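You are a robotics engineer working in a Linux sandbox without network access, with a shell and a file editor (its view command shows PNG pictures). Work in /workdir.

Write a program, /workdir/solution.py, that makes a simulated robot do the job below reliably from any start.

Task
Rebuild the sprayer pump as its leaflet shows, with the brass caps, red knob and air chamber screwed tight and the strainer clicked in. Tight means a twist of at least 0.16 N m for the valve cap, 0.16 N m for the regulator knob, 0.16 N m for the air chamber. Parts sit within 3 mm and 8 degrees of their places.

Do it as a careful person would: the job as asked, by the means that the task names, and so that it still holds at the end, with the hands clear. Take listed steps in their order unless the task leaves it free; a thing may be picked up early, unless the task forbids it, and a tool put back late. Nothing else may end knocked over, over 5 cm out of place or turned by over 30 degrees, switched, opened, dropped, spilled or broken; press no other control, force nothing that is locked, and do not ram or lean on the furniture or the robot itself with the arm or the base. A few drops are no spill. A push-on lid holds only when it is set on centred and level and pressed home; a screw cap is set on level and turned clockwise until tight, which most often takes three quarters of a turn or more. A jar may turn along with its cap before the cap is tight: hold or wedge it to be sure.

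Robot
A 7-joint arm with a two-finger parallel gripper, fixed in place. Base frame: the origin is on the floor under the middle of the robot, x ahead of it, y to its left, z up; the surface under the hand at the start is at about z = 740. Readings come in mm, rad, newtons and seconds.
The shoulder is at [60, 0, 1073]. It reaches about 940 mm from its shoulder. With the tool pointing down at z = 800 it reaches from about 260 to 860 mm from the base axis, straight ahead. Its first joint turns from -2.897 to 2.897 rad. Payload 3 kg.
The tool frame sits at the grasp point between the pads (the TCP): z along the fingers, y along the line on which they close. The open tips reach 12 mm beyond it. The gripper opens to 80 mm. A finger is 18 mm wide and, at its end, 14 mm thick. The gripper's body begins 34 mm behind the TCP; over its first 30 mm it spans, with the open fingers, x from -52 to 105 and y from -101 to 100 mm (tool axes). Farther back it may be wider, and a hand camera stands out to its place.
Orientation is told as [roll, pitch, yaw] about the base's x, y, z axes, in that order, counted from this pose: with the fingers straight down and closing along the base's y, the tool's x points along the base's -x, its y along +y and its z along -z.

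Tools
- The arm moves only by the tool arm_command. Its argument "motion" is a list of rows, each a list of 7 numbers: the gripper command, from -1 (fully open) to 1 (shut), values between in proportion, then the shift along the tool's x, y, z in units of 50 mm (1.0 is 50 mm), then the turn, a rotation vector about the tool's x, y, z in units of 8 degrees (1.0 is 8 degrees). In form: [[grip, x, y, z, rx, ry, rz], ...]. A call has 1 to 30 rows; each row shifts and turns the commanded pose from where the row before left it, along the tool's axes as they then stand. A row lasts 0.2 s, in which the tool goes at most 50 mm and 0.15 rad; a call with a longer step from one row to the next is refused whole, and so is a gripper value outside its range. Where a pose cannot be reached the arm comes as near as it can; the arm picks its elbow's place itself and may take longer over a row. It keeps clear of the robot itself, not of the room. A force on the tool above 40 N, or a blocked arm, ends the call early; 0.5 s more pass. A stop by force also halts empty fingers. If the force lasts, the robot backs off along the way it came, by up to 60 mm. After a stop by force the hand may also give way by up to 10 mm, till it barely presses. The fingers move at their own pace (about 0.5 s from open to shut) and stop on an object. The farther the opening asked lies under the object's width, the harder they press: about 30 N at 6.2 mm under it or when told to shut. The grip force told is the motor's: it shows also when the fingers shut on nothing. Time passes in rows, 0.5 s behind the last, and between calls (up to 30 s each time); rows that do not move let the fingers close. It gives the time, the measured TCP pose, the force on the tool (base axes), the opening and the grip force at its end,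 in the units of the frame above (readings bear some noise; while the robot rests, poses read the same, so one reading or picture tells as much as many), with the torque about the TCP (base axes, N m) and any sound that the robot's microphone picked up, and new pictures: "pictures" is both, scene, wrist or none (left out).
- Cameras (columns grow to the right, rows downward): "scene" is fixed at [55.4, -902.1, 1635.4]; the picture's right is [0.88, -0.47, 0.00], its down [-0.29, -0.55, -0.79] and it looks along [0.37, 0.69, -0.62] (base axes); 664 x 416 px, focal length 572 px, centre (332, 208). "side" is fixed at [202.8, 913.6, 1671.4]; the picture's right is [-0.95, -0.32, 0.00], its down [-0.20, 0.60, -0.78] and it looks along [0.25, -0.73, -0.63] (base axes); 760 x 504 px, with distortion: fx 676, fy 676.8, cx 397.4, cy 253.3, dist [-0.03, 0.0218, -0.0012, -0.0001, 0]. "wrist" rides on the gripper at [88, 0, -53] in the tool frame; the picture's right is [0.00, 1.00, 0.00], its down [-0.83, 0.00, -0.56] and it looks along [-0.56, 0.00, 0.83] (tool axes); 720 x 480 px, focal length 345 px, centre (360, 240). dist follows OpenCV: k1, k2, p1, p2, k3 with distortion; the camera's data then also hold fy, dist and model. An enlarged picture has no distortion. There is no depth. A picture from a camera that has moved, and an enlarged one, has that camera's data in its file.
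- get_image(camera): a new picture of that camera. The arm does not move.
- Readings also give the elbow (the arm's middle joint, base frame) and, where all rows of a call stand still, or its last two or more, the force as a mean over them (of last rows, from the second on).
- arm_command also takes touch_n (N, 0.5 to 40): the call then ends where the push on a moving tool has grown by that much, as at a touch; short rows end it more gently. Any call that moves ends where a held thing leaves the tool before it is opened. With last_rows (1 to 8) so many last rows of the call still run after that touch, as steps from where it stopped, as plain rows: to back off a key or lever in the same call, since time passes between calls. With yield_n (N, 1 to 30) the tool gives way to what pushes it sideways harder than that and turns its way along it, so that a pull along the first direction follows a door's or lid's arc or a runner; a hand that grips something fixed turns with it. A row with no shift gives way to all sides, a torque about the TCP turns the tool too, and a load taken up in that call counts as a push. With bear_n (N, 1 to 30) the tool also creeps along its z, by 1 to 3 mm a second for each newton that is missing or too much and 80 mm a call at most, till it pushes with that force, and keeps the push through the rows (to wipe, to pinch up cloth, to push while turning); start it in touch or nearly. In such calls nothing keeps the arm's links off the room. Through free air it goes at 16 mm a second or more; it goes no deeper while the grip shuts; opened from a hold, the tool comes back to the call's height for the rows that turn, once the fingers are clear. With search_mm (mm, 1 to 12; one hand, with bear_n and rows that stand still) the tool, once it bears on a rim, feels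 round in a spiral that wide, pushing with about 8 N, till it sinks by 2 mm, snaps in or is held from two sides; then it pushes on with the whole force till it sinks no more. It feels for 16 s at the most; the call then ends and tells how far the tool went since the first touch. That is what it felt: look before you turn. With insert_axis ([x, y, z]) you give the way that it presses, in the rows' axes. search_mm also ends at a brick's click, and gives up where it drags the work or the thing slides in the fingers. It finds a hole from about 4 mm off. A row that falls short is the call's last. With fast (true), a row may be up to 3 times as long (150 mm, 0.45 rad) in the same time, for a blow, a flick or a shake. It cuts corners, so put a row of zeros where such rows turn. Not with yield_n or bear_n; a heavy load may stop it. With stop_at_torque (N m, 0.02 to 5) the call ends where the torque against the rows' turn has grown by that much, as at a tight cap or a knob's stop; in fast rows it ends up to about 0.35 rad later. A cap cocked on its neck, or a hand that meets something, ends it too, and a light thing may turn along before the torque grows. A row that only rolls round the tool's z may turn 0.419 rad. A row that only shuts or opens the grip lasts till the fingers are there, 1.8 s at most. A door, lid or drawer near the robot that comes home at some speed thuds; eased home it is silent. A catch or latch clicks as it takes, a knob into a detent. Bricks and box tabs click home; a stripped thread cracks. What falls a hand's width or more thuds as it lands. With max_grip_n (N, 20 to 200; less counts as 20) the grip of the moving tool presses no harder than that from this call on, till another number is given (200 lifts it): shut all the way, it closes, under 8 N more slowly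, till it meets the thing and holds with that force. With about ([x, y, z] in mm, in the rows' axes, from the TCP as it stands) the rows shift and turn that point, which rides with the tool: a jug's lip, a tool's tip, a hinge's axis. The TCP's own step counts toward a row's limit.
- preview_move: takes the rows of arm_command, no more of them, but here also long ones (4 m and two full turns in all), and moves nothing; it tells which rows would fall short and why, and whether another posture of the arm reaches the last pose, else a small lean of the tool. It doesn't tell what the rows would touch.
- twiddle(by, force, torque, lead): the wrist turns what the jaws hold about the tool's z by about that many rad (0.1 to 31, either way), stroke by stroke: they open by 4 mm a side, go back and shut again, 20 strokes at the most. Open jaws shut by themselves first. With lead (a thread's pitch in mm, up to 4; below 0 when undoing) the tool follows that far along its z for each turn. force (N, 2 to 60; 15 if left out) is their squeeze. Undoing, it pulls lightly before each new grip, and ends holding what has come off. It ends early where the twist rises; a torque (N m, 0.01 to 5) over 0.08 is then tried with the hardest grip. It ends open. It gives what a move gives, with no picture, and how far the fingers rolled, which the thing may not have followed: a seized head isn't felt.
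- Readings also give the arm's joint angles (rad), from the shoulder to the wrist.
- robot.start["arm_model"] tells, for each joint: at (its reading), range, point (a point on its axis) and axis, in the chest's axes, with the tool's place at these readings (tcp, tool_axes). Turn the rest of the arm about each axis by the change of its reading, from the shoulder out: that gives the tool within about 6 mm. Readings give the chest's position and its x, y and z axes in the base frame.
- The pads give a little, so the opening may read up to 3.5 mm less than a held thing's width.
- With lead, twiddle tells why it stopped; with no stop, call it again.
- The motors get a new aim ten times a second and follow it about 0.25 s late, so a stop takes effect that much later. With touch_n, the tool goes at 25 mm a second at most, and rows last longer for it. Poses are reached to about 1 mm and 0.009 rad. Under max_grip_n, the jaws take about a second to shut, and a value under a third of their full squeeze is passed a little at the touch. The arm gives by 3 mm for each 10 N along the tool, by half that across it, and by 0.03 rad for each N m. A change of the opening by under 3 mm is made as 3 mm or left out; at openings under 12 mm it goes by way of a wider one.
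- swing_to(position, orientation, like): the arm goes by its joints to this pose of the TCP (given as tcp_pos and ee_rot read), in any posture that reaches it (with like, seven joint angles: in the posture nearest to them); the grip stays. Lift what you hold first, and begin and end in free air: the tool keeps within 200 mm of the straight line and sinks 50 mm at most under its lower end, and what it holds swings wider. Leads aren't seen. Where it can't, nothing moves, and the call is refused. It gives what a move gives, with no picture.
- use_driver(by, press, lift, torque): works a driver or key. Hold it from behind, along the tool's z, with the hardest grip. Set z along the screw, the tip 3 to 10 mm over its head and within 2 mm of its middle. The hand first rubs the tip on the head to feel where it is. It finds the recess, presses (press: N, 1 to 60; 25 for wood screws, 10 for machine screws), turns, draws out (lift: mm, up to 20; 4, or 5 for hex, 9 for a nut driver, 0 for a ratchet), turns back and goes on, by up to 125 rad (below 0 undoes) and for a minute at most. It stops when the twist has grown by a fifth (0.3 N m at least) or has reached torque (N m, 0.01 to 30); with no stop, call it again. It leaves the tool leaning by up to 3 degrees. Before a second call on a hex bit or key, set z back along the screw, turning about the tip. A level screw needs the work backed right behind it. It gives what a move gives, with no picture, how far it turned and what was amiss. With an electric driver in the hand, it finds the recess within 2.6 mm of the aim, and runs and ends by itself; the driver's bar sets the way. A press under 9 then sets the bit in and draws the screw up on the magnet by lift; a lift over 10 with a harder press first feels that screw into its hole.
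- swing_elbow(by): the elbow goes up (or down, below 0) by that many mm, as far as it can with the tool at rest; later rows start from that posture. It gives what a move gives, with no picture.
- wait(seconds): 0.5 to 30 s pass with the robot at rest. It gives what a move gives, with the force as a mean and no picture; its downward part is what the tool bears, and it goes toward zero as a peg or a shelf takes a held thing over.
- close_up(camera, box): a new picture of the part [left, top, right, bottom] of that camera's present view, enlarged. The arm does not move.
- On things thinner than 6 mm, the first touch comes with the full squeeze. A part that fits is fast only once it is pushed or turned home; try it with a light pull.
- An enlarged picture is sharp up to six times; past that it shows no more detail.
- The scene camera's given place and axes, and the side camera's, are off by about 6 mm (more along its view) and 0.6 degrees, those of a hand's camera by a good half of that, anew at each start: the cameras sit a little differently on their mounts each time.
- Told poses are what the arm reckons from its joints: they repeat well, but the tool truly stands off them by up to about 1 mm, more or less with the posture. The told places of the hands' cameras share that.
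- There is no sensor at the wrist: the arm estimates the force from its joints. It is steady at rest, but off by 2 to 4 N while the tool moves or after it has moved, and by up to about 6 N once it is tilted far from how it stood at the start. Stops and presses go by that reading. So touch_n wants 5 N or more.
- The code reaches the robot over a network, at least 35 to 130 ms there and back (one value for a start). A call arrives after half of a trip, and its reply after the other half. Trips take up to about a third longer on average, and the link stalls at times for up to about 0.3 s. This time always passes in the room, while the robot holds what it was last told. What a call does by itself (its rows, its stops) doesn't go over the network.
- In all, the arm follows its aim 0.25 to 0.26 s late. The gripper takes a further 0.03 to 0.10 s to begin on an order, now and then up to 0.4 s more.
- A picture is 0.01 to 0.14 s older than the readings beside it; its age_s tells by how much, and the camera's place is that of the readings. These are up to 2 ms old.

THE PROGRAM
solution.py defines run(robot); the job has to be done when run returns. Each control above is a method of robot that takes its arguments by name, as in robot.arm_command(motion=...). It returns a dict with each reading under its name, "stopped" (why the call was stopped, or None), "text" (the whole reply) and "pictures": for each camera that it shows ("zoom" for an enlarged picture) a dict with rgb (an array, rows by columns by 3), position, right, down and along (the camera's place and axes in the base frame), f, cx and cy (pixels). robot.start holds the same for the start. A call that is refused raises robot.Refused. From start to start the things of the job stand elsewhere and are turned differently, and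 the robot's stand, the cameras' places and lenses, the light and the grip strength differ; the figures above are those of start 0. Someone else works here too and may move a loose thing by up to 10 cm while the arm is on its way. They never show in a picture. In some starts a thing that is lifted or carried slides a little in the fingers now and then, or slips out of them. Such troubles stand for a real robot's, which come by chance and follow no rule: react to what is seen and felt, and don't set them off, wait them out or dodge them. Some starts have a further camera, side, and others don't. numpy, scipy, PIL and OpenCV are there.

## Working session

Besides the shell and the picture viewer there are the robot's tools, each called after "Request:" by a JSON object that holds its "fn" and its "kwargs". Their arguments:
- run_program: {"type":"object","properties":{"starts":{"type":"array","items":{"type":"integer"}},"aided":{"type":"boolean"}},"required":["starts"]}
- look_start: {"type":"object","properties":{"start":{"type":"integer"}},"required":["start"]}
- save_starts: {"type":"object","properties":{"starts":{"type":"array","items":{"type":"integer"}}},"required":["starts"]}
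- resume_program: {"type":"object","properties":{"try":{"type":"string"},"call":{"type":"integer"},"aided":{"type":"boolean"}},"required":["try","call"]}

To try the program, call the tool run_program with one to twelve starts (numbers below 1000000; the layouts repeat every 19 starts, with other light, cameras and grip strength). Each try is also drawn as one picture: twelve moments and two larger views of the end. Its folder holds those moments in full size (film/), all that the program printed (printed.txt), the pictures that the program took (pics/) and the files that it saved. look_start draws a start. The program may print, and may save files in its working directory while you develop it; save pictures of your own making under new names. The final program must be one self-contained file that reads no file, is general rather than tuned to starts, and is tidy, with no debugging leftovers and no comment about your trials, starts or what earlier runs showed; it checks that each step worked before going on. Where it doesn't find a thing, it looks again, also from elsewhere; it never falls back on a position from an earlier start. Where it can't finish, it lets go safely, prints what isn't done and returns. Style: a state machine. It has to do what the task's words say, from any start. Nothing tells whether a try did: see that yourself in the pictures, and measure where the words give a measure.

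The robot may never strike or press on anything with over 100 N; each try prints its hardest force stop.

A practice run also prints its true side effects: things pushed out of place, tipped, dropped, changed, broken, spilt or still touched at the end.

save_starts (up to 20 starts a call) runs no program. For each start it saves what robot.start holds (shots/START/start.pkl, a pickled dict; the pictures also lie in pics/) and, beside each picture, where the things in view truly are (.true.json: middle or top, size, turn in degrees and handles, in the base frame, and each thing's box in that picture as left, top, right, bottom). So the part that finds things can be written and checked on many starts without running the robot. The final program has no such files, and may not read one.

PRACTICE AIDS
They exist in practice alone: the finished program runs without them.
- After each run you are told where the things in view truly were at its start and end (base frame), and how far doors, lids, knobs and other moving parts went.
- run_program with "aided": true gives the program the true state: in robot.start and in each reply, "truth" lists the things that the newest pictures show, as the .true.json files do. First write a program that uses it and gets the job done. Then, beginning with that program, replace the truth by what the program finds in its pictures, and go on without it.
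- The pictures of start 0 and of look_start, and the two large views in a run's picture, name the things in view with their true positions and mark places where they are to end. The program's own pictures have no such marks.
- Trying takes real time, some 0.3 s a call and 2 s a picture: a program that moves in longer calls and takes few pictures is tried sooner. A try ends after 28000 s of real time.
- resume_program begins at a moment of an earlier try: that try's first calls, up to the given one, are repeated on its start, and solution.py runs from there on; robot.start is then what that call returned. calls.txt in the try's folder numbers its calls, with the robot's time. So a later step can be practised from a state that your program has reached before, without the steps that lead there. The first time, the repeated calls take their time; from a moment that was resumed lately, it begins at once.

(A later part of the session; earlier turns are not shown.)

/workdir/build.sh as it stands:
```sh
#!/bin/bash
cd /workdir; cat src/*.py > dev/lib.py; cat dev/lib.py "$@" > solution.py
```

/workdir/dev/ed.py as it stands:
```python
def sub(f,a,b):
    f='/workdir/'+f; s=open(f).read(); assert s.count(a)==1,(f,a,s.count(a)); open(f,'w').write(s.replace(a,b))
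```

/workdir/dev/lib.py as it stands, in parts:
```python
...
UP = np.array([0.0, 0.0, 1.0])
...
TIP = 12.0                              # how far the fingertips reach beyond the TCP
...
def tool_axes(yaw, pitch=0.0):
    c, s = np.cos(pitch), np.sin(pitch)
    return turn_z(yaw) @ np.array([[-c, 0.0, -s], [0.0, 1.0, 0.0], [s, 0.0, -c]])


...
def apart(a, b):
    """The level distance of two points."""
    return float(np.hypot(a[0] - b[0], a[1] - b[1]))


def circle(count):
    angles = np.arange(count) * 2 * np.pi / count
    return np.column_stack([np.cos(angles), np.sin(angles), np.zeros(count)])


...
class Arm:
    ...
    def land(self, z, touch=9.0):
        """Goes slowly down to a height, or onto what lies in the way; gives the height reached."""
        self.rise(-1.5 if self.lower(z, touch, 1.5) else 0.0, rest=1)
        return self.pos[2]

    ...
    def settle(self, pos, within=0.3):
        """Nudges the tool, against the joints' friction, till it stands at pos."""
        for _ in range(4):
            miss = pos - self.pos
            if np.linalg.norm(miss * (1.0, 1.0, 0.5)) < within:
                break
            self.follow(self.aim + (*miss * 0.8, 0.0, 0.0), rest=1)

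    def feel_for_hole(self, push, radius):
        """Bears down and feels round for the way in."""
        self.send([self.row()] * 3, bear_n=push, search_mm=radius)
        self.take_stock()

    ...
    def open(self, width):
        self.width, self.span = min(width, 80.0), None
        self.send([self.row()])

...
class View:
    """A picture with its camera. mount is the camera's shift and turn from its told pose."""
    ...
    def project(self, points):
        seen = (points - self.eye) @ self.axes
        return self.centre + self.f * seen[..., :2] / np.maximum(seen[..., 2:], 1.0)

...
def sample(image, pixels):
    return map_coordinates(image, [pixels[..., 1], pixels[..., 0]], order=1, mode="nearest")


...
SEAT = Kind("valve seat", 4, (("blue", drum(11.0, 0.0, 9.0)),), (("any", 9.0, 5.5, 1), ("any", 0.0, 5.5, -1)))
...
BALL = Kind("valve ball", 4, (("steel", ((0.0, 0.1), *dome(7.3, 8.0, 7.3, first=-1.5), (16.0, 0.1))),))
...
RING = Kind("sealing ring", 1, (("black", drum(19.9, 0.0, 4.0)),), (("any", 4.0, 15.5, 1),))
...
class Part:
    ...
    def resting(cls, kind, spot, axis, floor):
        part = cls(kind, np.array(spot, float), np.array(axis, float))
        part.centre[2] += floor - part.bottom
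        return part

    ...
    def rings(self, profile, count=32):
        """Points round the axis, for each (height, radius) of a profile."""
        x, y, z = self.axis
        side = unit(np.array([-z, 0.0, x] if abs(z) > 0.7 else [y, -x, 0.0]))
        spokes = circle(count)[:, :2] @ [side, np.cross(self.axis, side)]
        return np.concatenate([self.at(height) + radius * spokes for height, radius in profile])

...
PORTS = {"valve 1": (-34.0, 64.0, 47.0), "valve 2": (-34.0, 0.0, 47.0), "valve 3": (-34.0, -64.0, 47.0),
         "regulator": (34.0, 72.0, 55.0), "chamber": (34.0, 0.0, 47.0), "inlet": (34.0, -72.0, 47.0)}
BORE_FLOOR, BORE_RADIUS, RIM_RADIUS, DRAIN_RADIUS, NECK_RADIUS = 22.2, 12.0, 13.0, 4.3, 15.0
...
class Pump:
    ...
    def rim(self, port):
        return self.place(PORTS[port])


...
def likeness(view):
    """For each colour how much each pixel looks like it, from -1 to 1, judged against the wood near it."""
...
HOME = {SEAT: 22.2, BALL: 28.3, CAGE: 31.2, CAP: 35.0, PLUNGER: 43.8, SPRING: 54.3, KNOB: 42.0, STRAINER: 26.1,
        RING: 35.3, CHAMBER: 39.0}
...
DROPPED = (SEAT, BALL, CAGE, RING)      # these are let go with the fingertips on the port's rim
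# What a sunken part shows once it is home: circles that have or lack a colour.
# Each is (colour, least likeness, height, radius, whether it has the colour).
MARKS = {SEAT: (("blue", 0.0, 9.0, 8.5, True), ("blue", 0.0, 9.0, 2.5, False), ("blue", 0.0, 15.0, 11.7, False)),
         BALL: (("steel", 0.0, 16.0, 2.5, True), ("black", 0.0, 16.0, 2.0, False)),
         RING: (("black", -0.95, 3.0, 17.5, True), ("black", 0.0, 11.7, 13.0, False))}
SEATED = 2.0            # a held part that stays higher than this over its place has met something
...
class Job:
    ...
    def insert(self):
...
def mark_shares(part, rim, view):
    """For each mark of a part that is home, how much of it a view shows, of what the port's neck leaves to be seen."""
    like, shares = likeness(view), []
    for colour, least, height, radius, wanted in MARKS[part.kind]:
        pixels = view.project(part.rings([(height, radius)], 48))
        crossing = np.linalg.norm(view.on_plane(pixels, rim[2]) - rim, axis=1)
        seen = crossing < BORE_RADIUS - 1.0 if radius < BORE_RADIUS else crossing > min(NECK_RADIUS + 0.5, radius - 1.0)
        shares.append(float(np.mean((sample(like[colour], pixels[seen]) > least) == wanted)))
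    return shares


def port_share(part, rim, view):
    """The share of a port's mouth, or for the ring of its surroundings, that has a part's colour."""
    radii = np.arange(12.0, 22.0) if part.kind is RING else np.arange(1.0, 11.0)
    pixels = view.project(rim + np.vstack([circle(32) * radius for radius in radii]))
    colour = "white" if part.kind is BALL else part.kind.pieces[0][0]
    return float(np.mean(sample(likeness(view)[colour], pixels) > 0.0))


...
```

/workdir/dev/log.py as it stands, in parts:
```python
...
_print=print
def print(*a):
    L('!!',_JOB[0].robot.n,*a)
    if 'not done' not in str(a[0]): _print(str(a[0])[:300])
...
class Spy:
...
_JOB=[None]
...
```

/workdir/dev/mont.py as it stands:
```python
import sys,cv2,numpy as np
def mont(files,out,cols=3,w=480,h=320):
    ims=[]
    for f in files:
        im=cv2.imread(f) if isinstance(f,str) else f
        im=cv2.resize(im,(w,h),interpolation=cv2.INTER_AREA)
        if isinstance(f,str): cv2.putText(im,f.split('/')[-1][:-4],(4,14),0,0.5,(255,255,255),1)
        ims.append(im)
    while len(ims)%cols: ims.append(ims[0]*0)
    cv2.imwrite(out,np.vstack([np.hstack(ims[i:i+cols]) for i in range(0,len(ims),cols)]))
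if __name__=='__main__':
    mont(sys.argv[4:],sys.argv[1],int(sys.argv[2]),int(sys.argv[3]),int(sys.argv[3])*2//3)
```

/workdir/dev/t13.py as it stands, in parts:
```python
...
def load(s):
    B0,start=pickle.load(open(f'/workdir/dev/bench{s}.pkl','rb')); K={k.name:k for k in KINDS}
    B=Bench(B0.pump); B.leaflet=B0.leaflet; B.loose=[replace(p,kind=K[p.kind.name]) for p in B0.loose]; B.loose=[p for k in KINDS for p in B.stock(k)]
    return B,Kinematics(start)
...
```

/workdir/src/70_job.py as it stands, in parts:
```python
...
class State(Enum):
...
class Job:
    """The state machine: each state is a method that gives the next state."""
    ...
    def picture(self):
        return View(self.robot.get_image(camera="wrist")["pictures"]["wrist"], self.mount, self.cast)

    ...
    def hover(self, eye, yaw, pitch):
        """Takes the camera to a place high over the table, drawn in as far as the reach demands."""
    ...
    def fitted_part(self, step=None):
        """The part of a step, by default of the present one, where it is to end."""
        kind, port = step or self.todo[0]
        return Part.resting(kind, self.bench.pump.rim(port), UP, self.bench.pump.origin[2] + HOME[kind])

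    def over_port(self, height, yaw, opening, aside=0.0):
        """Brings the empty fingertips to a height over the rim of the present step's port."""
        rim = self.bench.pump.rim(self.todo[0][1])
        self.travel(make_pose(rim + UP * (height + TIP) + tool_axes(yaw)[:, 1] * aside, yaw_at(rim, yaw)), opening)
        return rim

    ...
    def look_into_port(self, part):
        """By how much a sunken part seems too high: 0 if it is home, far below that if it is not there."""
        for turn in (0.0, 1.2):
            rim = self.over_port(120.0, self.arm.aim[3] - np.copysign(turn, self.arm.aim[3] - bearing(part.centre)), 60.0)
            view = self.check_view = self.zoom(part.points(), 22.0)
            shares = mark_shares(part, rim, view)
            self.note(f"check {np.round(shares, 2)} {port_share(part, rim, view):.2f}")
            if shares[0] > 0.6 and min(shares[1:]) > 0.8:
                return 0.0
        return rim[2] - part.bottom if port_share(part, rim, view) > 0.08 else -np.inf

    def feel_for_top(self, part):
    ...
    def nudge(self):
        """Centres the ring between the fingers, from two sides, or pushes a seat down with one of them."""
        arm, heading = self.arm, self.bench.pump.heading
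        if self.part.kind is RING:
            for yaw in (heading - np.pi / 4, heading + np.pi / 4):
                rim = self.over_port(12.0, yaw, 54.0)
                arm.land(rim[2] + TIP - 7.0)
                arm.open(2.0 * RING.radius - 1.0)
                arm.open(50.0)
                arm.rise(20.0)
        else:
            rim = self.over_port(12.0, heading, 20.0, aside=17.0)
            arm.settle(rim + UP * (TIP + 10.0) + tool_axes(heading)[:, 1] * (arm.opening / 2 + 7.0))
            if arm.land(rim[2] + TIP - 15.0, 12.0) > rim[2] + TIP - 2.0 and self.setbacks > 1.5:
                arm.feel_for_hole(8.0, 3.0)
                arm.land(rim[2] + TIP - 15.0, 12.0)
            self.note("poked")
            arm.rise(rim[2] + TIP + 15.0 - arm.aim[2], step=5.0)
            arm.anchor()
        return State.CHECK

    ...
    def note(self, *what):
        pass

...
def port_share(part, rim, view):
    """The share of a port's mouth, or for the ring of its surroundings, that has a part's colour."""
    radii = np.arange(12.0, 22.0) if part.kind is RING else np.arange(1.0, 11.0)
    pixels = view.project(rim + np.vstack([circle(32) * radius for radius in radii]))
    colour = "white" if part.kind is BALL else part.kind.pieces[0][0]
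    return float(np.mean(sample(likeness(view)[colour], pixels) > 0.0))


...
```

```bash
cd /workdir
python3 - <<'E'
import sys; sys.path.insert(0,'dev')
from ed import sub
sub('src/70_job.py','''# What a sunken part shows once it is home: circles that have or lack a colour.
# Each is (colour, least likeness, height, radius, whether it has the colour).
MARKS = {SEAT: (("blue", 0.0, 9.0, 8.5, True), ("blue", 0.0, 9.0, 2.5, False), ("blue", 0.0, 15.0, 11.7, False)),
         BALL: (("steel", 0.0, 16.0, 2.5, True), ("black", 0.0, 16.0, 2.0, False)),
''','''# What a sunken part shows once it is home: circles that have or lack a colour.
# Each is (colour, least likeness, height, radius, whether it has the colour).
MARKS = {SEAT: (("blue", 0.0, 9.0, 8.5, True), ("blue", 0.0, 9.0, 13.5, False)),
         BALL: (("steel", 0.0, 16.0, 2.5, True), ("blue", 0.0, 8.0, 5.0, False), ("blue", 0.0, 3.0, 13.5, False)),
''')
sub('src/70_job.py','''        seen = crossing < BORE_RADIUS - 1.0 if radius < BORE_RADIUS else crossing > min(NECK_RADIUS + 0.5, radius - 1.0)
''','''        seen = crossing > min(NECK_RADIUS + 0.5, radius - 1.0) if part.kind is RING else crossing < BORE_RADIUS - 1.0
''')
E
./build.sh dev/log.py
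cat > dev/t14.py <<'E'
import sys,pickle,glob,cv2,numpy as np; sys.path.insert(0,'/workdir/dev')
from lib import *
import collections
out=collections.defaultdict(list)
for d in sorted(sum((glob.glob('/workdir/runs/'+a) for a in sys.argv[1:]),[])):
    D=pickle.load(open(d+'/rec.pkl','rb')); pump=Pump(*D['pump'])
    for r in D['rec']:
        if r['what']!='check': continue
        v=View(r['pic'],r['mount'],r['cast']); port=min(PORTS,key=lambda p:apart(pump.rim(p),r['centre'])); rim=pump.rim(port)
        for kind in ((RING,) if 'ring' in r['kind'] else (SEAT,BALL)):
            p=Part.resting(kind,rim,UP,pump.origin[2]+HOME[kind])
            out[(r['kind'],kind.name,port=='regulator')].append(mark_shares(p,rim,v)+[port_share(p,rim,v)])
for k,v in out.items(): print(k,len(v),np.min(v,0).round(2),np.max(v,0).round(2))
E
sed -n 1,45p src/40_pump.py; python3 dev/t14.py '020_*'
```

```text
# ------------------------------------------------------------------------------------ the pump

# The pump's frame: origin on the table under its middle, x from the valve row to the back row.
PORTS = {"valve 1": (-34.0, 64.0, 47.0), "valve 2": (-34.0, 0.0, 47.0), "valve 3": (-34.0, -64.0, 47.0),
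         "regulator": (34.0, 72.0, 55.0), "chamber": (34.0, 0.0, 47.0), "inlet": (34.0, -72.0, 47.0)}
BORE_FLOOR, BORE_RADIUS, RIM_RADIUS, DRAIN_RADIUS, NECK_RADIUS = 22.2, 12.0, 13.0, 4.3, 15.0
PLATE = (61.0, 111.0, 6.0)              # half length, half width, height


@dataclass
class Pump:
    origin: np.ndarray
    heading: float

    def place(self, local):
        return self.origin + np.asarray(local, float) @ turn_z(self.heading).T

    def local(self, point):
        return (point - self.origin) @ turn_z(self.heading)

    def rim(self, port):
        return self.place(PORTS[port])


def spot_pump(view):
    """The best match of a red plate with six brass necks in a picture: (score, Pump)."""
    cell, half = 4.0, 34
    red, blue, _ = view.tints()
    xs, ys = np.arange(100.0, 1100.0, cell), np.arange(-900.0, 900.0, cell)
    ground = np.stack(np.meshgrid(xs, ys, [0.0], indexing="ij"), axis=-1)[:, :, 0]

    def from_above(mask, height):
        pixels = view.project(ground + UP * (TABLE_Z + height))
        return sample(mask.astype(np.float32), pixels) * view.shows(pixels)

    reds = from_above((red > 0.6) & (blue > -0.5), PLATE[2])
    brass = from_above((blue < -0.6) & (red < 0.75), 42.0)
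    span = np.arange(-half, half + 1) * cell
    patch = np.stack(np.meshgrid(span, span, [0.0], indexing="ij"), axis=-1)[:, :, 0]
    best = (0.0, None)
    for heading in np.radians(np.arange(-180, 180, 4)):
        x, y, _ = np.moveaxis(patch @ turn_z(heading), -1, 0)
        port = np.min([np.hypot(x - px, y - py) for px, py, _ in PORTS.values()], axis=0)
        edge = np.maximum(abs(x) - PLATE[0], abs(y) - PLATE[1])
('valve seat', 'valve seat', False) 63 [1.   0.82 0.55] [1.   1.   0.62]
('valve seat', 'valve ball', False) 63 [0.   0.1  0.82 0.  ] [0.   0.42 1.   0.  ]
('valve seat', 'valve seat', True) 23 [1.   0.75 0.34] [1.   0.94 0.42]
('valve seat', 'valve ball', True) 23 [0.   0.   0.75 0.  ] [0.   0.12 0.94 0.  ]
('valve ball', 'valve seat', False) 3 [0.23 0.94 0.06] [0.31 1.   0.07]
('valve ball', 'valve ball', False) 3 [0.9  1.   0.94 0.17] [1.   1.   1.   0.38]
('valve ball', 'valve seat', True) 1 [0.   1.   0.02] [0.   1.   0.02]
('valve ball', 'valve ball', True) 1 [0.88 1.   1.   0.09] [0.88 1.   1.   0.09]
('sealing ring', 'sealing ring', False) 1 [1.   1.   0.29] [1.   1.   0.29]
```

```bash
cd /workdir && cat src/45_station.py
```

```text
# --------------------------------------------------------------------------------- the station

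@dataclass
class Block:
    """An upright prism with rounded corners that stands on the table; in the pump's frame."""
    middle: tuple
    half: tuple             # half length and width, without the rounding
    rounding: float
    top: float
    colours: tuple = ()     # the colours of parts that cannot be told from it
    turn: float = 0.0

    def points(self, margin=0.0):
        ring = circle(24) @ turn_z(np.pi / 24)
        ring = np.sign(ring) * (*self.half, 0.0) + ring * (self.rounding + margin)
        ring = ring @ turn_z(self.turn).T + (*self.middle, 0.0)
        return np.vstack([ring, ring + UP * self.top])

    def holds(self, spot, margin=0.0):
        return np.all(abs((spot[:2] - self.middle) @ turn_z(self.turn)[:2, :2]) < np.add(self.half, margin))


GREYS = ("steel", "white", "dark", "black", "mesh", "gleam", "hollow")
METALS = GREYS + ("brass", "yellow")
COLOURS = METALS + ("blue", "green", "red")
RED_PLATE = Block((0.0, 0.0), PLATE[:2], 0.0, PLATE[2], ("red",))
RING_BAR = Block((16.0, -175.0), (22.0, 8.5), 0.0, 15.0)
RACK = Block((-15.0, 237.0), (13.0, 88.0), 0.0, 12.0)
FIXTURES = [RED_PLATE, RING_BAR, RACK,
            Block((16.0, -175.0), (22.0, 22.0), 0.0, 4.0),              # the foot of the ring's stand
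            Block((0.0, 0.0), (45.0, 85.0), 4.0, 28.0, METALS),         # the pump's body
            Block((-34.0, -103.0), (1.0, 15.0), 8.0, 26.0, METALS)]     # its outlet
FIXTURES += [Block((x, y), (0.0, 0.0), 6.0, 10.0, GREYS) for x in (-52.0, 52.0) for y in (-101.0, 101.0)]
FIXTURES += [Block((x, y), (0.0, 0.0), radius, top, METALS) for x, y, rim in PORTS.values()
             for radius, top in ((20.0, 36.0), (NECK_RADIUS + 0.5, rim))]
TABLE_AREA = ((-385.0, -560.0), (370.0, 438.0))
OTHER_JOBS = [Block((10.0, -660.0), (105.0, 205.0), 0.0, 35.0, COLOURS), Block((270.0, -700.0), (120.0, 215.0), 0.0, 270.0, COLOURS),
              Block((0.0, 700.0), (400.0, 220.0), 0.0, 50.0), Block((0.0, 850.0), (400.0, 220.0), 0.0, 150.0),
              Block((270.0, 780.0), (120.0, 215.0), 0.0, 270.0), Block((875.0, 0.0), (500.0, 2000.0), 0.0, 2000.0)]


@dataclass
class Leaflet:
    """The leaning leaflet and its prop; in the pump's frame."""
    foot: tuple = (152.0, 0.0, 0.0)     # the middle of its lower edge
    turn: float = 0.0
    SLOPE, LENGTH, HALF_WIDTH, DEPTH = 1.035, 305.0, 215.0, 200.0
    RISE = np.array([np.cos(SLOPE), 0.0, np.sin(SLOPE)])

    def place(self, points):
        return np.asarray(points) @ turn_z(self.turn).T + self.foot

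    def points(self):
        return self.place([corner + (0.0, side * self.HALF_WIDTH, 0.0) for side in (1, -1)
                           for corner in (np.zeros(3), self.RISE * self.LENGTH, level(0.0) * self.DEPTH)])

    def blocks(self):
        steps = np.r_[np.arange(0.0, 40.0, 1.0), np.arange(40.0, self.DEPTH + 1.0, 4.0)]
        return [Block(self.place(((near + far) / 2, 0.0, 0.0))[:2], ((far - near) / 2, self.HALF_WIDTH), 0.0,
                      min(far * np.tan(self.SLOPE), self.LENGTH * self.RISE[2]), turn=self.turn)
                for near, far in zip(steps, steps[1:])]

    @classmethod
    def find(cls, sights, pump):
        """The place at which its edges best part paper from wood."""
        edge = [((0.0, y, 0.0), cls.RISE, -level(0.0)) for y in np.arange(-190.0, 191.0, 20.0)]
        edge += [(cls.RISE * up + (0.0, side * cls.HALF_WIDTH, 0.0), (0.0, -side, 0.0), (0.0, side, 0.0))
                 for up in np.arange(10.0, 150.0, 12.0) for side in (1.0, -1.0)]
        points, inward, outside = np.moveaxis(np.array(edge), 1, 0)
        papers = [cv2.GaussianBlur(sight.like["steel"], (0, 0), 1.5) for sight in sights]

        def contrast(leaflet):
            total = 0.0
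            for sight, paper in zip(sights, papers):
                on, off = (sight.view.project(pump.place(leaflet.place(points + gap * way))) for way in (inward, outside))
                total += np.sum((sample(paper, on) - sample(paper, off))[sight.decides(on, "steel")])
            return total

        best = cls()
        for step, counts, gap in ((6.0, (10, 0, 6), 5.0), (5.0, (0, 40, 0), 4.0), (2.0, (3, 2, 3), 4.0), (0.7, (3, 1, 3), 1.5)):
            steps = np.stack(np.meshgrid(*(np.arange(-n, n + 1) * step for n in counts)), axis=-1).reshape(-1, 3)
            best = max((cls(np.add(best.foot, (x, y, 0.0)), best.turn + turn / 250.0) for x, y, turn in steps), key=contrast)
        return best


def finger_shells(opening):
    """The corners of the fingers' convex pieces, in the tool's frame."""
    pad = corners((-9.0, 0.0, -6.0), (9.0, 14.0, TIP))
    link = np.vstack([corners((-9.0, 1.0, -5.0), (9.0, 15.0, -6.0)), corners((-11.0, 0.0, -24.0), (11.0, 28.0, -42.0))])
    return [(shell + (0.0, opening / 2, 0.0)) * (1.0, side, 1.0) for shell in (pad, link) for side in (1.0, -1.0)]


# ------------------------------------------------------------------------------- finding parts

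def ramp(values, low, high):
    return np.clip(2.0 * (values - low) / (high - low) - 1.0, -1.0, 1.0)


def local_mean(image, weights, size):
    """The weighted mean of an image over about size pixels round each pixel."""
    shape = image.shape[::-1]
    small = [cv2.resize(layer.astype(np.float32), (shape[0] // 8, shape[1] // 8), interpolation=cv2.INTER_AREA)
             for layer in (image * weights, weights)]
    total, share = (cv2.GaussianBlur(layer, (0, 0), size / 8.0) + 0.01 * layer.mean() for layer in small)
    return cv2.resize(total / share, shape)


def likeness(view):
    """For each colour how much each pixel looks like it, from -1 to 1, judged against the wood near it."""
    red, blue, light = view.tints()
    warmth, yellowness = red - blue, -blue - 1.15 * red
    size = 25.0 * view.scale(view.on_plane(np.array([view.width, view.height]) / 2, TABLE_Z))
    wood = (abs(yellowness) < 0.08) & (abs(warmth - 0.47) < 0.13)
    if wood.mean() > 0.03:
        wood_warmth, light = local_mean(warmth, wood, size), light - local_mean(light, wood, size)
    else:
        wood_warmth, light = 0.5, light - np.median(light)
    every = np.minimum.reduce
    like = {"steel": every([ramp(warmth, wood_warmth - 0.02, wood_warmth - 0.17), ramp(warmth, -0.2, -0.05),
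                            ramp(yellowness, 0.3, 0.15)]),
            "blue": every([ramp(blue, -0.1, 0.16), ramp(red, 0.3, 0.0)]),
            "green": every([ramp(red, -0.02, -0.35), ramp(blue, 0.05, -0.15)]),
            "red": every([ramp(red, 0.36, 0.7), ramp(blue, -0.9, -0.5)]),
            "brass": every([ramp(yellowness, 0.12, 0.36), ramp(yellowness, 1.3, 1.0), ramp(red, -0.2, -0.08)]),
            "yellow": every([ramp(yellowness, 0.4, 0.9), ramp(red, -0.2, -0.08)])}
    like["white"] = every([like["steel"], ramp(light, 0.1, 0.5)])
    like["dark"] = every([like["steel"], ramp(light, 0.5, 0.1)])
    like["black"] = every([like["steel"], ramp(light, 0.0, -0.3)])
    like["hollow"] = np.minimum(ramp(light, 0.8, 0.4), 0.8)
    like["mesh"] = np.maximum(like["steel"], like["green"])
    like["gleam"] = np.maximum.reduce([like["brass"], every([ramp(light, 0.4, 0.7), ramp(red, 0.3, 0.15)]),
                                       ramp(view.rgb[..., 1], 215.0, 245.0)])
    return like


class Sight:
    """A view, what its pixels look like, and where other things leave that undecided (likeness 0)."""

    def __init__(self, view, opening):
        self.view, self.like = view, likeness(view)
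        self.hidden = np.zeros((view.height, view.width), bool)
        self.vague = {colour: self.hidden.copy() for colour in COLOURS}
        axes = view.told @ CAMERA_AXES.T
        tcp = view.picture["position"] - axes @ CAMERA_AT
        for shell in finger_shells(opening):
            self.hidden |= self.covered(tcp + shell @ axes.T, 0.7 if shell[:, 2].max() > 0 else 3.0)

    def covered(self, points, margin=0.0):
        """The pixels that a convex thing covers, with a margin in mm."""
        depths = (points - self.view.eye) @ self.view.axes[:, 2] - 5.0
        front, back = points[depths > 0], points[depths <= 0]
        if not len(front):
            return np.zeros_like(self.hidden)
        shares = depths[depths > 0][:, None] / (depths[depths > 0][:, None] - depths[depths <= 0])
        cuts = front[:, None] + shares[..., None] * (back - front[:, None])
        mask = paint(np.zeros(self.hidden.shape, np.uint8), self.view.project(np.vstack([front, *cuts])))
        size = 2 * int(round(min(margin * self.view.scale(points.mean(axis=0)), 20.0))) + 1
        return cv2.dilate(mask, np.ones((size, size), np.uint8)) > 0

    def ignore(self, points, colours=COLOURS, margin=1.5):
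        mask = self.covered(points, margin)
        for colour in colours:
            self.vague[colour] |= mask

    def evidence(self, colour):
        return np.where(self.hidden | (self.vague[colour] & (self.like[colour] > -0.5)), 0.0, self.like[colour])

    def decides(self, pixels, colour):
        columns, rows = np.round(np.clip(pixels, 0, (self.view.width - 1, self.view.height - 1))).astype(int).T
        return self.view.shows(pixels) & ~self.hidden[rows, columns] & ~self.vague[colour][rows, columns]

    def face_of(self, part):
        """Pixels spread over a part's picture, for each of its pieces with its colour."""
        return [(colour, self.view.project(part.rings([(h, r * share) for h, r in profile[1:-1] for share in (0.75, 0.9)], 12)))
                for colour, profile in part.kind.pieces]

    def shown_share(self, part):
        return float(np.mean(np.concatenate([self.decides(pixels, colour) for colour, pixels in self.face_of(part)])))

    def colour_share(self, part):
        """The share of a part's picture that has the part's colour."""
        return float(np.mean(np.concatenate([sample(self.like["gleam" if colour == "brass" else colour], pixels) > -0.3
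                                             for colour, pixels in self.face_of(part)])))


def resting_axes(kind):
    """The ways in which a kind can come to rest, each with a weight for how likely that is."""
    if kind in (BALL, RING):
        return [(UP, 1.0)]
    turns = 12 if kind in (SEAT, SPRING, CAGE, CAP, KNOB) else 24
    weight = 1.0 if kind in (STRAINER, CHAMBER) else 0.7
    lying = [(level(turn * np.pi / 12) * np.cos(kind.lean) + UP * np.sin(kind.lean), weight) for turn in range(turns)]
    return [(UP, 1.0)] + lying


def explain_blob(sight, evidence, box, floor_at):
    """The parts that best account for the colours in a box of a view, best first."""
    view, (left, top, width, height) = sight.view, box
    middle = np.array([left + width / 2, top + height / 2])
    shrink = min(1.0, 1.2 / view.scale(view.on_plane(middle, TABLE_Z)))
    density = (shrink * view.scale(view.on_plane(middle, TABLE_Z))) ** 2
    size = (np.array([width, height]) * shrink + 70 * np.sqrt(density)).astype(int)
    offset = size / 2 - middle * shrink
    warp = np.column_stack([np.eye(2) * shrink, offset])
    inside = np.zeros(size[::-1], bool)
    low, high = (np.array([left, top]) * shrink + offset).astype(int), (size / 2 + np.array([width, height]) * shrink / 2).astype(int)
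    inside[low[1] - 2:high[1] + 3, low[0] - 2:high[0] + 3] = True
    maps = {colour: cv2.warpAffine(image, warp, tuple(map(int, size))) for colour, image in evidence.items()}
    maps = {colour: np.where(inside, image, np.minimum(image, 0.0)) for colour, image in maps.items()}

    guesses = []
    for kind in KINDS:
        main = max(kind.pieces, key=lambda piece: max(r for _, r in piece[1]))[0]
        shown = maps[main] if main != "brass" else maps["gleam"]
        if np.sum(shown > 0) / density < 0.5 * kind.radius ** 2:
            continue
        for axis, weight in resting_axes(kind):
            part = Part.resting(kind, view.on_plane(middle, TABLE_Z + kind.radius), axis, TABLE_Z)
            layers = [(colour, view.project(points) * shrink) for colour, points in part.layers(view.eye)]
            every = np.vstack([pixels for _, pixels in layers])
            corner = every.min(axis=0)
            labels = np.zeros((every.max(axis=0) - corner + 2).astype(int)[::-1], np.uint8)
            if np.any(np.array(labels.shape[::-1]) >= size):
                continue
            for colour, pixels in layers:
                paint(labels, pixels - corner, 99 if colour == "any" else COLOURS.index(colour) + 1)
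            masks = {COLOURS[label - 1]: (labels == label).astype(np.float32) for label in np.unique(labels) if 0 < label < 99}
            weight *= 1.2 if "dark" in masks else 1.0
            guesses.append((part, weight, masks, labels > 0, view.project(part.centre) * shrink - corner))

    found = []
    while guesses and len(found) < 6:
        leaders, alive = {}, []
        for guess in guesses:
            part, weight, masks, cover, anchor = guess
            scores = sum(cv2.matchTemplate(maps[colour], mask, cv2.TM_CCORR) for colour, mask in masks.items())
            _, score, _, place = cv2.minMaxLoc(scores)
            match = score / sum(mask.sum() for mask in masks.values())
            if match > 0.3:
                alive.append(guess)
                entry = (weight * match ** 1.5 * cover.sum(), match, place, guess)
                leaders[part.kind, part.upright] = max(leaders.get((part.kind, part.upright), entry), entry, key=lambda e: e[0])
        guesses, finalists = alive, []
        for score, match, place, (part, _, _, cover, anchor) in sorted(leaders.values(), key=lambda e: -e[0])[:3]:
            pixel, rise = (place + anchor - offset) / shrink, part.centre[2] - TABLE_Z
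            part = replace(part, centre=view.on_plane(pixel, floor_at(view, pixel, part.kind, rise) + rise))
            part, agree = fit_resting(part, [sight])
            finalists.append((score * (0.3 + agree), replace(part, match=float(np.sqrt(match * agree))), place, cover))
        if not finalists:
            break
        _, part, (x, y), cover = max(finalists, key=lambda entry: entry[0])
        found.append(part)
        taken = np.zeros(inside.shape, np.uint8)
        taken[y:y + cover.shape[0], x:x + cover.shape[1]] = cover
        rim = cv2.dilate(taken, np.ones((3, 3), np.uint8)) > 0
        maps = {colour: np.where(rim, np.where(taken, -0.4, 0.0), image).astype(np.float32) for colour, image in maps.items()}
    return found


def find_parts(sight, floor_at):
    """All parts that a sight shows."""
    evidence = {colour: sight.evidence(colour).astype(np.float32) for colour in COLOURS}
    coloured = (np.max([evidence[colour] for colour in COLOURS if colour != "hollow"], axis=0) > 0.2).astype(np.uint8)
    count, _, stats, middles = cv2.connectedComponentsWithStats(cv2.morphologyEx(coloured, cv2.MORPH_CLOSE, np.ones((3, 3))))
    found, view = [], sight.view
    for box, middle in zip(stats[1:count], middles[1:count]):
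        scale = view.scale(view.on_plane(middle, TABLE_Z))
        if scale > 0.5 and box[4] / scale ** 2 > 60.0 and max(box[2:4]) / scale < 250.0:
            found += explain_blob(sight, evidence, box[:4], floor_at)
    return found


def fit_outline(part, sights, shifts, turns=(), reaches=(3.0, 1.5, 1.0), spread=4.0):
    """Moves a part along shifts and about turns till its outline lies on the edges in the sights.

    Gives the moved part and the share of the outline to be seen that agrees with it.
    """
    total = np.zeros(len(shifts) + len(turns))
    agree = 0.0
    for reach in reaches:
        slopes, misses, looked = [], [], 0
        for sight in sights:
            view = sight.view
            scale = view.scale(part.centre)
            for points, normals, colour in part.outline(view):
                pixels = view.project(points)
                image = sight.like["gleam" if colour == "brass" else colour]
                seen, strength = probe(-image, pixels, normals, max(reach * scale, 1.5), max(0.25 * scale, 0.7))
                clear = sight.decides(pixels + normals * 0.5 * scale, colour)
                good = clear & (strength > 0.08)
                looked += clear.sum()
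                moves = [*shifts, *(np.cross(turn, points - part.centre) / 20.0 for turn in turns)]
                slopes.append(np.column_stack([np.sum((view.project(points + 0.1 * move) - pixels) * normals, axis=1)
                                               for move in moves])[good] / (0.1 * scale))
                misses.append(np.sum((seen - pixels) * normals, axis=1)[good] / scale)
        slopes, misses = np.vstack(slopes), np.concatenate(misses)
        slopes = np.column_stack([slopes, np.ones(len(slopes))])    # blur makes an outline swell or shrink
        prior = np.diag([1.0 / spread ** 2] * len(total) + [max(0.5, 0.5 * scale ** 2)])
        step = np.zeros(len(total) + 1)
        for _ in range(8):
            weights = 1.0 / (1.0 + ((misses - slopes @ step) / (0.3 * reach)) ** 2)
            step = np.linalg.solve((slopes.T * weights) @ slopes + prior,
                                   (slopes.T * weights) @ misses - prior @ np.r_[total, 0.0])
        total += step[:-1]
        agree = np.sum(abs(misses - slopes @ step) < max(0.5, 1.5 / scale)) / max(looked, 20)
        turn = Rotation.from_rotvec(step[len(shifts):-1] @ np.reshape(turns, (-1, 3)) / 20.0)
        part = replace(part, centre=part.centre + step[:len(shifts)] @ shifts, axis=turn.apply(part.axis))
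    return part, float(agree)


def fit_resting(part, sights):
    return fit_outline(part, sights, np.eye(3)[:2], [UP] if part.lying else [])
```

```bash
cd /workdir && cat src/50_bench.py
```

```text
class Terrain:
    """The heights of all that stands on the table, widened by a margin."""
    CORNER, SIZE = np.array([-600.0, -800.0]), (1600, 1100)

    def __init__(self, pump, blocks, margin, floor=1.2):
        self.pump = pump
        self.heights = np.full(self.SIZE, floor, np.float32)
        for block in sorted(blocks, key=lambda b: b.top):
            paint(self.heights, block.points(margin)[:24, :2] - self.CORNER, float(max(block.top + margin, floor)))

    def shortfall(self, points):
        """By how much points must be raised to be clear; 0 or less if they are."""
        local = self.pump.local(points)
        columns, rows = np.round(np.clip(local[:, :2] - self.CORNER, 0, np.subtract(self.SIZE[::-1], 1))).astype(int).T
        return float(np.max(self.heights[rows, columns] - local[:, 2]))


@dataclass
class Bench:
    """What is known of the table: the pump, the parts fitted to it and the loose ones."""
    pump: Pump
    leaflet: Leaflet = field(default_factory=Leaflet)
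    loose: list = field(default_factory=list)
    fitted: list = field(default_factory=list)
    refuted: list = field(default_factory=list)     # parts that a close look did not find where they seemed to be

    def blocks_of(self, part):
        blocks, axis = [], part.axis @ turn_z(self.pump.heading)
        for _, profile in part.kind.pieces:
            low, high, radius = profile[0][0], profile[-1][0], max(r for _, r in profile)
            middle = self.pump.local(part.at((low + high) / 2))
            top = self.pump.local(part.rings(profile, 16))[:, 2].max()
            run = np.hypot(*axis[:2]) * (high - low) / 2
            rounding = radius * abs(axis[2])
            blocks.append(Block(middle[:2], (run, radius - rounding), rounding, top, turn=np.arctan2(axis[1], axis[0])))
        return blocks

    def blocks(self, without=()):
        parts = [block for part in self.loose + self.fitted if part not in without for block in self.blocks_of(part)]
        return FIXTURES + OTHER_JOBS + self.leaflet.blocks() + parts

    def terrain(self, margin, without=()):
        return Terrain(self.pump, self.blocks(without), margin)

    def airway(self):
        """The terrain for travel, which also keeps over loose parts that are not where they were seen."""
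        return Terrain(self.pump, self.blocks(), margin=12.0, floor=49.0)

    def sight(self, view, opening):
        """A view in which all but the loose parts is accounted for."""
        sight = Sight(view, opening)
        for block in FIXTURES:
            if block.colours:
                sight.ignore(self.pump.place(block.points()), block.colours)
        for part in self.fitted:
            sight.ignore(part.points())
        for points in [self.leaflet.points()] + [block.points() for block in OTHER_JOBS[:2]]:
            sight.hidden |= sight.covered(self.pump.place(points), 1.5)
        grid = np.stack(np.meshgrid(np.arange(view.width), np.arange(view.height)), axis=-1)
        spots = self.pump.local(view.on_plane(grid, self.pump.origin[2]))[..., :2]
        sight.hidden |= np.any((spots < TABLE_AREA[0]) | (spots > TABLE_AREA[1]), axis=-1)
        return sight

    def hide_foreground(self, sight, part):
        """Rules out those pixels of a sight in which something may stand in front of a part."""
        others = [block for other in self.loose + self.fitted if other is not part for block in self.blocks_of(other)]
        eye = sight.view.eye
        for block in FIXTURES + others:
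            points = self.pump.place(block.points())
            nearer = np.min((points - part.centre) @ unit(at_height(part.centre - eye, 0.0))) < 0.0
            if nearer and points[:, 2].max() > part.bottom + 2.0 and apart(points.mean(axis=0), part.centre) < 150.0:
                sight.hidden |= sight.covered(points, 1.0)

    def floor_at(self, view, pixel, kind, rise):
        """The height of what a part rests on, if its middle is seen at a pixel and lies so far above that."""
        for block in (RING_BAR, RACK, RED_PLATE):
            floor = self.pump.origin[2] + block.top
            if block.holds(self.pump.local(view.on_plane(pixel, floor + rise)), 3.0 if kind is RING else 0.0):
                return floor
        return self.pump.origin[2]

    def update(self, sight):
        """Takes in what a sight shows of the loose parts: they may be new, moved or gone."""
        self.loose = [part for part in self.loose if sight.shown_share(part) < 0.9 or sight.colour_share(part) > 0.25]
        for part in self.loose:
            if sight.shown_share(part) < 0.7:
                sight.ignore(part.points())
        for part in find_parts(sight, self.floor_at):
            if part.match < 0.48 or sight.shown_share(part) < 0.4:
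                continue
            part.trust = part.match * sight.shown_share(part) ** 2 * sight.view.scale(part.centre) ** 0.3
            if any(overlap(part, other) and part.trust < 1.15 * other.trust for other in self.refuted):
                continue
            rivals = [other for other in self.loose if overlap(part, other)]
            if all(part.trust > other.trust or sight.colour_share(other) < 0.5 < sight.shown_share(other) for other in rivals):
                self.swap(rivals, [part])

    def swap(self, old, new=()):
        self.loose = [part for part in self.loose if part not in old] + list(new)

    def stock(self, kind):
        """The loose parts of a kind, as many as there should be, the surest first."""
        wanted = kind.count - sum(part.kind is kind for part in self.fitted)
        return sorted((part for part in self.loose if part.kind is kind), key=lambda part: -part.trust)[:wanted]

    def missing(self):
        return [kind for kind in KINDS
                if len(self.stock(kind)) + sum(part.kind is kind for part in self.fitted) < kind.count]


def overlap(a, b):
    """Whether two parts would stand in each other, so that they must be one thing."""
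    spines = [np.array([part.at(height) for height in np.linspace(0.25, 0.75, 4) * part.kind.height])[:, :2] for part in (a, b)]
    gap = np.linalg.norm(spines[0][:, None] - spines[1], axis=-1).min()
    return gap < 0.6 * sum(min(max(r for _, r in profile) for _, profile in part.kind.pieces) for part in (a, b))
```

```bash
cd /workdir && python3 - <<'E'
import sys; sys.path.insert(0,'dev')
from ed import sub
sub('src/70_job.py','''("blue", 0.0, 9.0, 13.5, False)),
         BALL: (("steel", 0.0, 16.0, 2.5, True), ("blue", 0.0, 8.0, 5.0, False), ("blue", 0.0, 3.0, 13.5, False)),''','''("blue", 0.7, 9.0, 13.5, False)),
         BALL: (("steel", -0.5, 16.0, 2.5, True), ("blue", 0.0, 8.0, 5.0, False)),''')
E
./build.sh dev/log.py; python3 dev/t14.py '020_*'; ls dev/*.py | tr '\n' ' '; grep -l "def setup" dev/*.py; sed -n 52,64p runs/017_start2/calls.txt | cut -c1-150
```

```text
('valve seat', 'valve seat', False) 63 [1.   0.88 0.55] [1.   1.   0.62]
('valve seat', 'valve ball', False) 63 [0.  0.1 0. ] [0.   0.42 0.  ]
('valve seat', 'valve seat', True) 23 [1.   0.81 0.34] [1.   1.   0.42]
('valve seat', 'valve ball', True) 23 [0. 0. 0.] [0.   0.12 0.  ]
('valve ball', 'valve seat', False) 3 [0.23 1.   0.06] [0.31 1.   0.07]
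('valve ball', 'valve ball', False) 3 [1.   1.   0.17] [1.   1.   0.38]
('valve ball', 'valve seat', True) 1 [0.   1.   0.02] [0.   1.   0.02]
('valve ball', 'valve ball', True) 1 [0.92 1.   0.09] [0.92 1.   0.09]
('sealing ring', 'sealing ring', False) 1 [1.   1.   0.29] [1.   1.   0.29]
dev/base.py dev/base2.py dev/c1.py dev/data.py dev/e1.py dev/e2.py dev/e3.py dev/e4.py dev/e5.py dev/e6.py dev/ed.py dev/geo1.py dev/geo2.py dev/geo3.py dev/geo4.py dev/lib.py dev/log.py dev/mont.py dev/pic.py dev/recs.py dev/t1.py dev/t10.py dev/t11.py dev/t12.py dev/t13.py dev/t14.py dev/t2.py dev/t3.py dev/t4.py dev/t5.py dev/t6.py dev/t7.py dev/t8.py dev/t9.py dev/log.py
52 90.2 s arm_command
53 91.2 s arm_command
54 92.2 s arm_command
55 93.1 s arm_command
56 95.3 s arm_command
57 95.4 s close_up
58 102.6 s arm_command
59 104.0 s arm_command
60 104.1 s get_image
61 104.3 s close_up
62 111.4 s arm_command
63 113.8 s arm_command
64 115.5 s arm_command
```

```bash
cd /workdir && cat > dev/t15.py <<'E'
import sys,pickle,glob,cv2,numpy as np; sys.path.insert(0,'/workdir/dev')
from lib import *
from mont import mont
L=[]
for d in sorted(sum((glob.glob('/workdir/runs/'+a) for a in sys.argv[1:]),[])):
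    D=pickle.load(open(d+'/rec.pkl','rb')); pump=Pump(*D['pump'])
    for r in D['rec']:
        if r['what']!='check' or 'seat' not in r['kind']: continue
        v=View(r['pic'],r['mount'],r['cast']); port=min(PORTS,key=lambda p:apart(pump.rim(p),r['centre'])); rim=pump.rim(port)
        p=Part.resting(SEAT,rim,UP,pump.origin[2]+HOME[SEAT]); s=mark_shares(p,rim,v)
        im=np.ascontiguousarray(r['pic']['rgb'][...,::-1]); b=(likeness(v)['blue']*127+128).astype(np.uint8); b=cv2.cvtColor(b,8)
        for I in (im,b):
          for pts,c in ((p.rings([(9,11)],48),(0,255,0)),(p.rings([(9,13.5)],48),(0,0,255)),(rim+circle(48)*12,(255,255,0))):
            for x in v.project(pts): cv2.circle(I,tuple(int(a) for a in x),1,c,-1)
        x,y=v.project(rim).astype(int); L.append((s[1],[I[max(y-160,0):y+140,x-150:x+150] for I in (im,b)]))
L.sort(key=lambda e:e[0]); mont(L[0][1]+L[len(L)//2][1],'/workdir/dev/m.png',4,300,300)
E
python3 dev/t15.py '020_*'
```

```text
(no output)
```

View /workdir/dev/m.png

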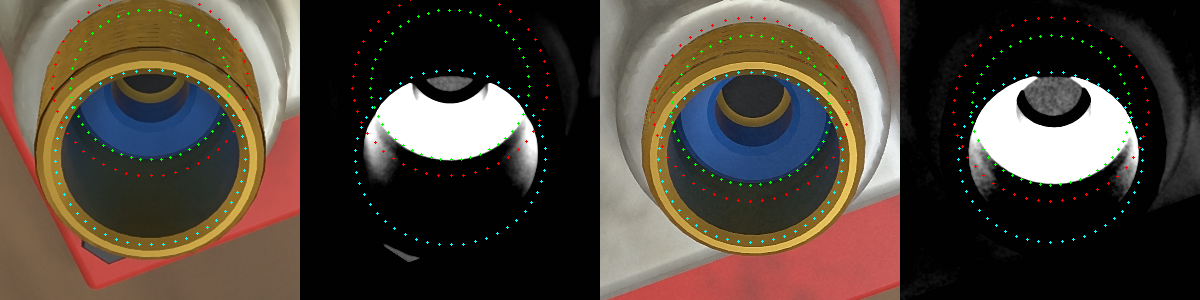

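```bash
cd /workdir && python3 - <<'E'
import sys; sys.path.insert(0,'dev')
from ed import sub
sub('src/70_job.py','''else crossing < BORE_RADIUS - 1.0
''','''else crossing < BORE_RADIUS - 2.5
''')
sub('src/70_job.py','''            if shares[0] > 0.6 and min(shares[1:]) > 0.8:
                return 0.0
        return rim[2] - part.bottom if port_share(part, rim, view) > 0.08 else -np.inf
''','''            if min(shares) > 0.7:
                return 0.0
        return rim[2] - part.bottom if part.kind is not BALL and port_share(part, rim, view) > 0.08 else -np.inf
''')
sub('src/70_job.py','''    colour = "white" if part.kind is BALL else part.kind.pieces[0][0]
    return float(np.mean(sample(likeness(view)[colour], pixels) > 0.0))
''','''    return float(np.mean(sample(likeness(view)[part.kind.pieces[0][0]], pixels) > 0.5))
''')
sub('src/70_job.py','''        """Centres the ring between the fingers, from two sides, or pushes a seat down with one of them."""''',
'''        """Centres the ring between the fingers, from two sides, or presses a seat in with them shut."""''')
sub('src/70_job.py','''            rim = self.over_port(12.0, heading, 20.0, aside=17.0)
            arm.settle(rim + UP * (TIP + 10.0) + tool_axes(heading)[:, 1] * (arm.opening / 2 + 7.0))
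            if arm.land(rim[2] + TIP - 15.0, 12.0) > rim[2] + TIP - 2.0 and self.setbacks > 1.5:
                arm.feel_for_hole(8.0, 3.0)
                arm.land(rim[2] + TIP - 15.0, 12.0)
            self.note("poked")
''','''            rim = self.over_port(16.0, heading + 0.8 * (self.setbacks % 3.0 - 1.0), 0.0)
            arm.land(rim[2] + TIP - 1.0, 14.0)
            self.note("poked")
''')
sub('src/70_job.py','''    def over_port(self, height, yaw, opening, aside=0.0):''','''    def over_port(self, height, yaw, opening):''')
sub('src/70_job.py''','''rim + UP * (height + TIP) + tool_axes(yaw)[:, 1] * aside, yaw_at''','''rim + UP * (height + TIP), yaw_at''')
E
./build.sh dev/log.py; python3 dev/t14.py '020_*'
cat > dev/res.py <<'E'
# resume snippet: rebuilds robot.start, finds the pump, then CHECKs the port where a seat is wedged
def run(robot):
    import glob
    rep=robot.wait(seconds=0.5)
    st=pickle.load(open('/workdir/shots/0/start.pkl','rb'))
    robot.arm_command(motion=[[-0.5,0,0,-0.5,0,0,0]]*6)
    rep=robot.arm_command(motion=[[-1,0,0,0,0,0,0]]*2,pictures='both')
    spy=Spy(robot); spy.start={**st,**robot.start,**rep}
    job=_JOB[0]=Job(spy)
    def choose():
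        if getattr(job,'once',0): return State.LEAVE
        job.once=1
        job.hover((-10.0,0.0,290.0),0.0,0.3); job.picture()
        T=[t for t in spy.truth if t['name']=='valve seat' and t['centre'][2]>772]
        L('wedged',T)
        port=min(PORTS,key=lambda p:apart(job.bench.pump.rim(p),T[0]['centre']))
        job.todo=[(SEAT,port)]; job.part=job.fitted_part(); return State.CHECK
    job.choose=choose; job.survey=lambda: State.CHOOSE
    try: job.run()
    except Exception: L(traceback.format_exc()); _print(traceback.format_exc()[-400:])
    L('END',len(job.todo))
    pickle.dump(dict(rec=_REC,pump=job.bench and (job.bench.pump.origin,job.bench.pump.heading)),open('rec.pkl','wb'))
E
./build.sh dev/log.py dev/res.py; ls shots | head -3; sed -n 88,93p runs/017_start11/calls.txt;  sed -n 139,144p runs/017_start13/calls.txt
```

```text
('valve seat', 'valve seat', False) 63 [1.   1.   0.54] [1.   1.   0.61]
('valve seat', 'valve ball', False) 63 [0.   0.1  0.05] [0.   0.42 0.13]
('valve seat', 'valve seat', True) 23 [1.   1.   0.33] [1.   1.   0.39]
('valve seat', 'valve ball', True) 23 [0.   0.   0.02] [0.   0.   0.12]
('valve ball', 'valve seat', False) 3 [0.14 1.   0.04] [0.18 1.   0.05]
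('valve ball', 'valve ball', False) 3 [1.   1.   0.42] [1.   1.   0.52]
('valve ball', 'valve seat', True) 1 [0.   1.   0.02] [0.   1.   0.02]
('valve ball', 'valve ball', True) 1 [0.92 1.   0.22] [0.92 1.   0.22]
('sealing ring', 'sealing ring', False) 1 [1.   1.   0.29] [1.   1.   0.29]
0
1
10
88 146.0 s arm_command
89 148.2 s arm_command
90 149.8 s swing_to
91 149.9 s close_up
92 155.2 s arm_command
93 155.3 s get_image
139 186.1 s arm_command
140 186.9 s arm_command
141 189.1 s arm_command
142 189.1 s close_up
143 190.7 s arm_command
144 194.9 s arm_command
```

Request:
{"fn": "resume_program", "kwargs": {"try": "017_start2", "call": 56, "aided": true}}

```text
start 2: the program ran to its end; ended at 152 s after 35 calls; force stops 0; side effects: none; picture: runs/021_start2/film.png
truly, at the start (base frame, mm): valve seat middle [721.0, 135.0, 744.0], turned 44.0 degrees; valve ball middle [674.0, 290.0, 748.0], turned -156.0 degrees; valve seat middle [446.0, 274.0, 744.0], turned 29.0 degrees; valve ball middle [596.0, 79.0, 748.0], turned -104.0 degrees; valve seat middle [784.0, -187.0, 744.0], turned 1.0 degrees; valve ball middle [789.0, 137.0, 748.0], turned -64.0 degrees; valve seat middle [781.0, 14.0, 744.0], turned -69.0 degrees; valve ball middle [510.0, -112.0, 748.0], turned -174.0 degrees; valve cage middle [794.0, 84.0, 751.0], turned -11.0 degrees; valve cage middle [523.0, 37.0, 751.0], turned -146.0 degrees; valve cage middle [750.0, 218.0, 751.0], turned -66.0 degrees; regulator plunger middle [469.0, -38.0, 754.0], turned -124.0 degrees; regulator spring middle [729.0, 342.0, 751.0], turned -114.0 degrees; sealing ring middle [680.0, -235.0, 757.0], turned -90.0 degrees; valve cap middle [539.0, -29.0, 751.0], turned -73.0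 degrees; valve cap middle [578.0, -242.0, 751.0], turned 147.0 degrees
truly, at the end (base frame, mm): valve seat middle [630.0, 4.0, 766.0], turned 39.0 degrees; valve ball middle [674.0, 290.0, 748.0], turned -156.0 degrees; valve seat middle [446.0, 274.0, 744.0], turned 29.0 degrees; valve ball middle [596.0, 79.0, 748.0], turned -104.0 degrees; valve seat middle [784.0, -187.0, 744.0], turned 1.0 degrees; valve ball middle [789.0, 137.0, 748.0], turned -64.0 degrees; valve seat middle [781.0, 14.0, 744.0], turned -69.0 degrees; valve ball middle [510.0, -112.0, 748.0], turned -174.0 degrees; valve cage middle [794.0, 84.0, 751.0], turned -11.0 degrees; valve cage middle [523.0, 37.0, 751.0], turned -146.0 degrees; valve cage middle [750.0, 218.0, 751.0], turned -66.0 degrees; regulator plunger middle [469.0, -38.0, 754.0], turned -124.0 degrees; regulator spring middle [729.0, 342.0, 751.0], turned -114.0 degrees; sealing ring middle [680.0, -235.0, 757.0], turned -90.0 degrees; valve cap middle [539.0, -29.0, 751.0], turned -73.0 degrees; valve cap middle [578.0, -242.0, 751.0], turned 147.0 degrees
the valve seat is not home
```

```bash
cd /workdir && cut -c1-250 runs/021_start2/log.txt
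```

```text
wedged [{'name': 'valve seat','centre': [630.0,4.0,786.0],'size': [22.0,22.0,9.0],'yaw': 42.0,'tilt': 19,'foot_top_z': [777.0,795.0]}]
131s #19 seat check [0.55 0.08] 0.52 truth([0.5,0.5,19.0],19)
134s #21 seat check [0.59 0.08] 0.59 truth([0.5,0.5,19.0],19)
!! 21 the valve seat is not home
143s #25 seat poked z799.1 o0.0 F[1.0,-2.0,1.0]
149s #30 seat check [1. 1.] 0.60 truth([0.5,0.5,-1.0],0)
END 0
```

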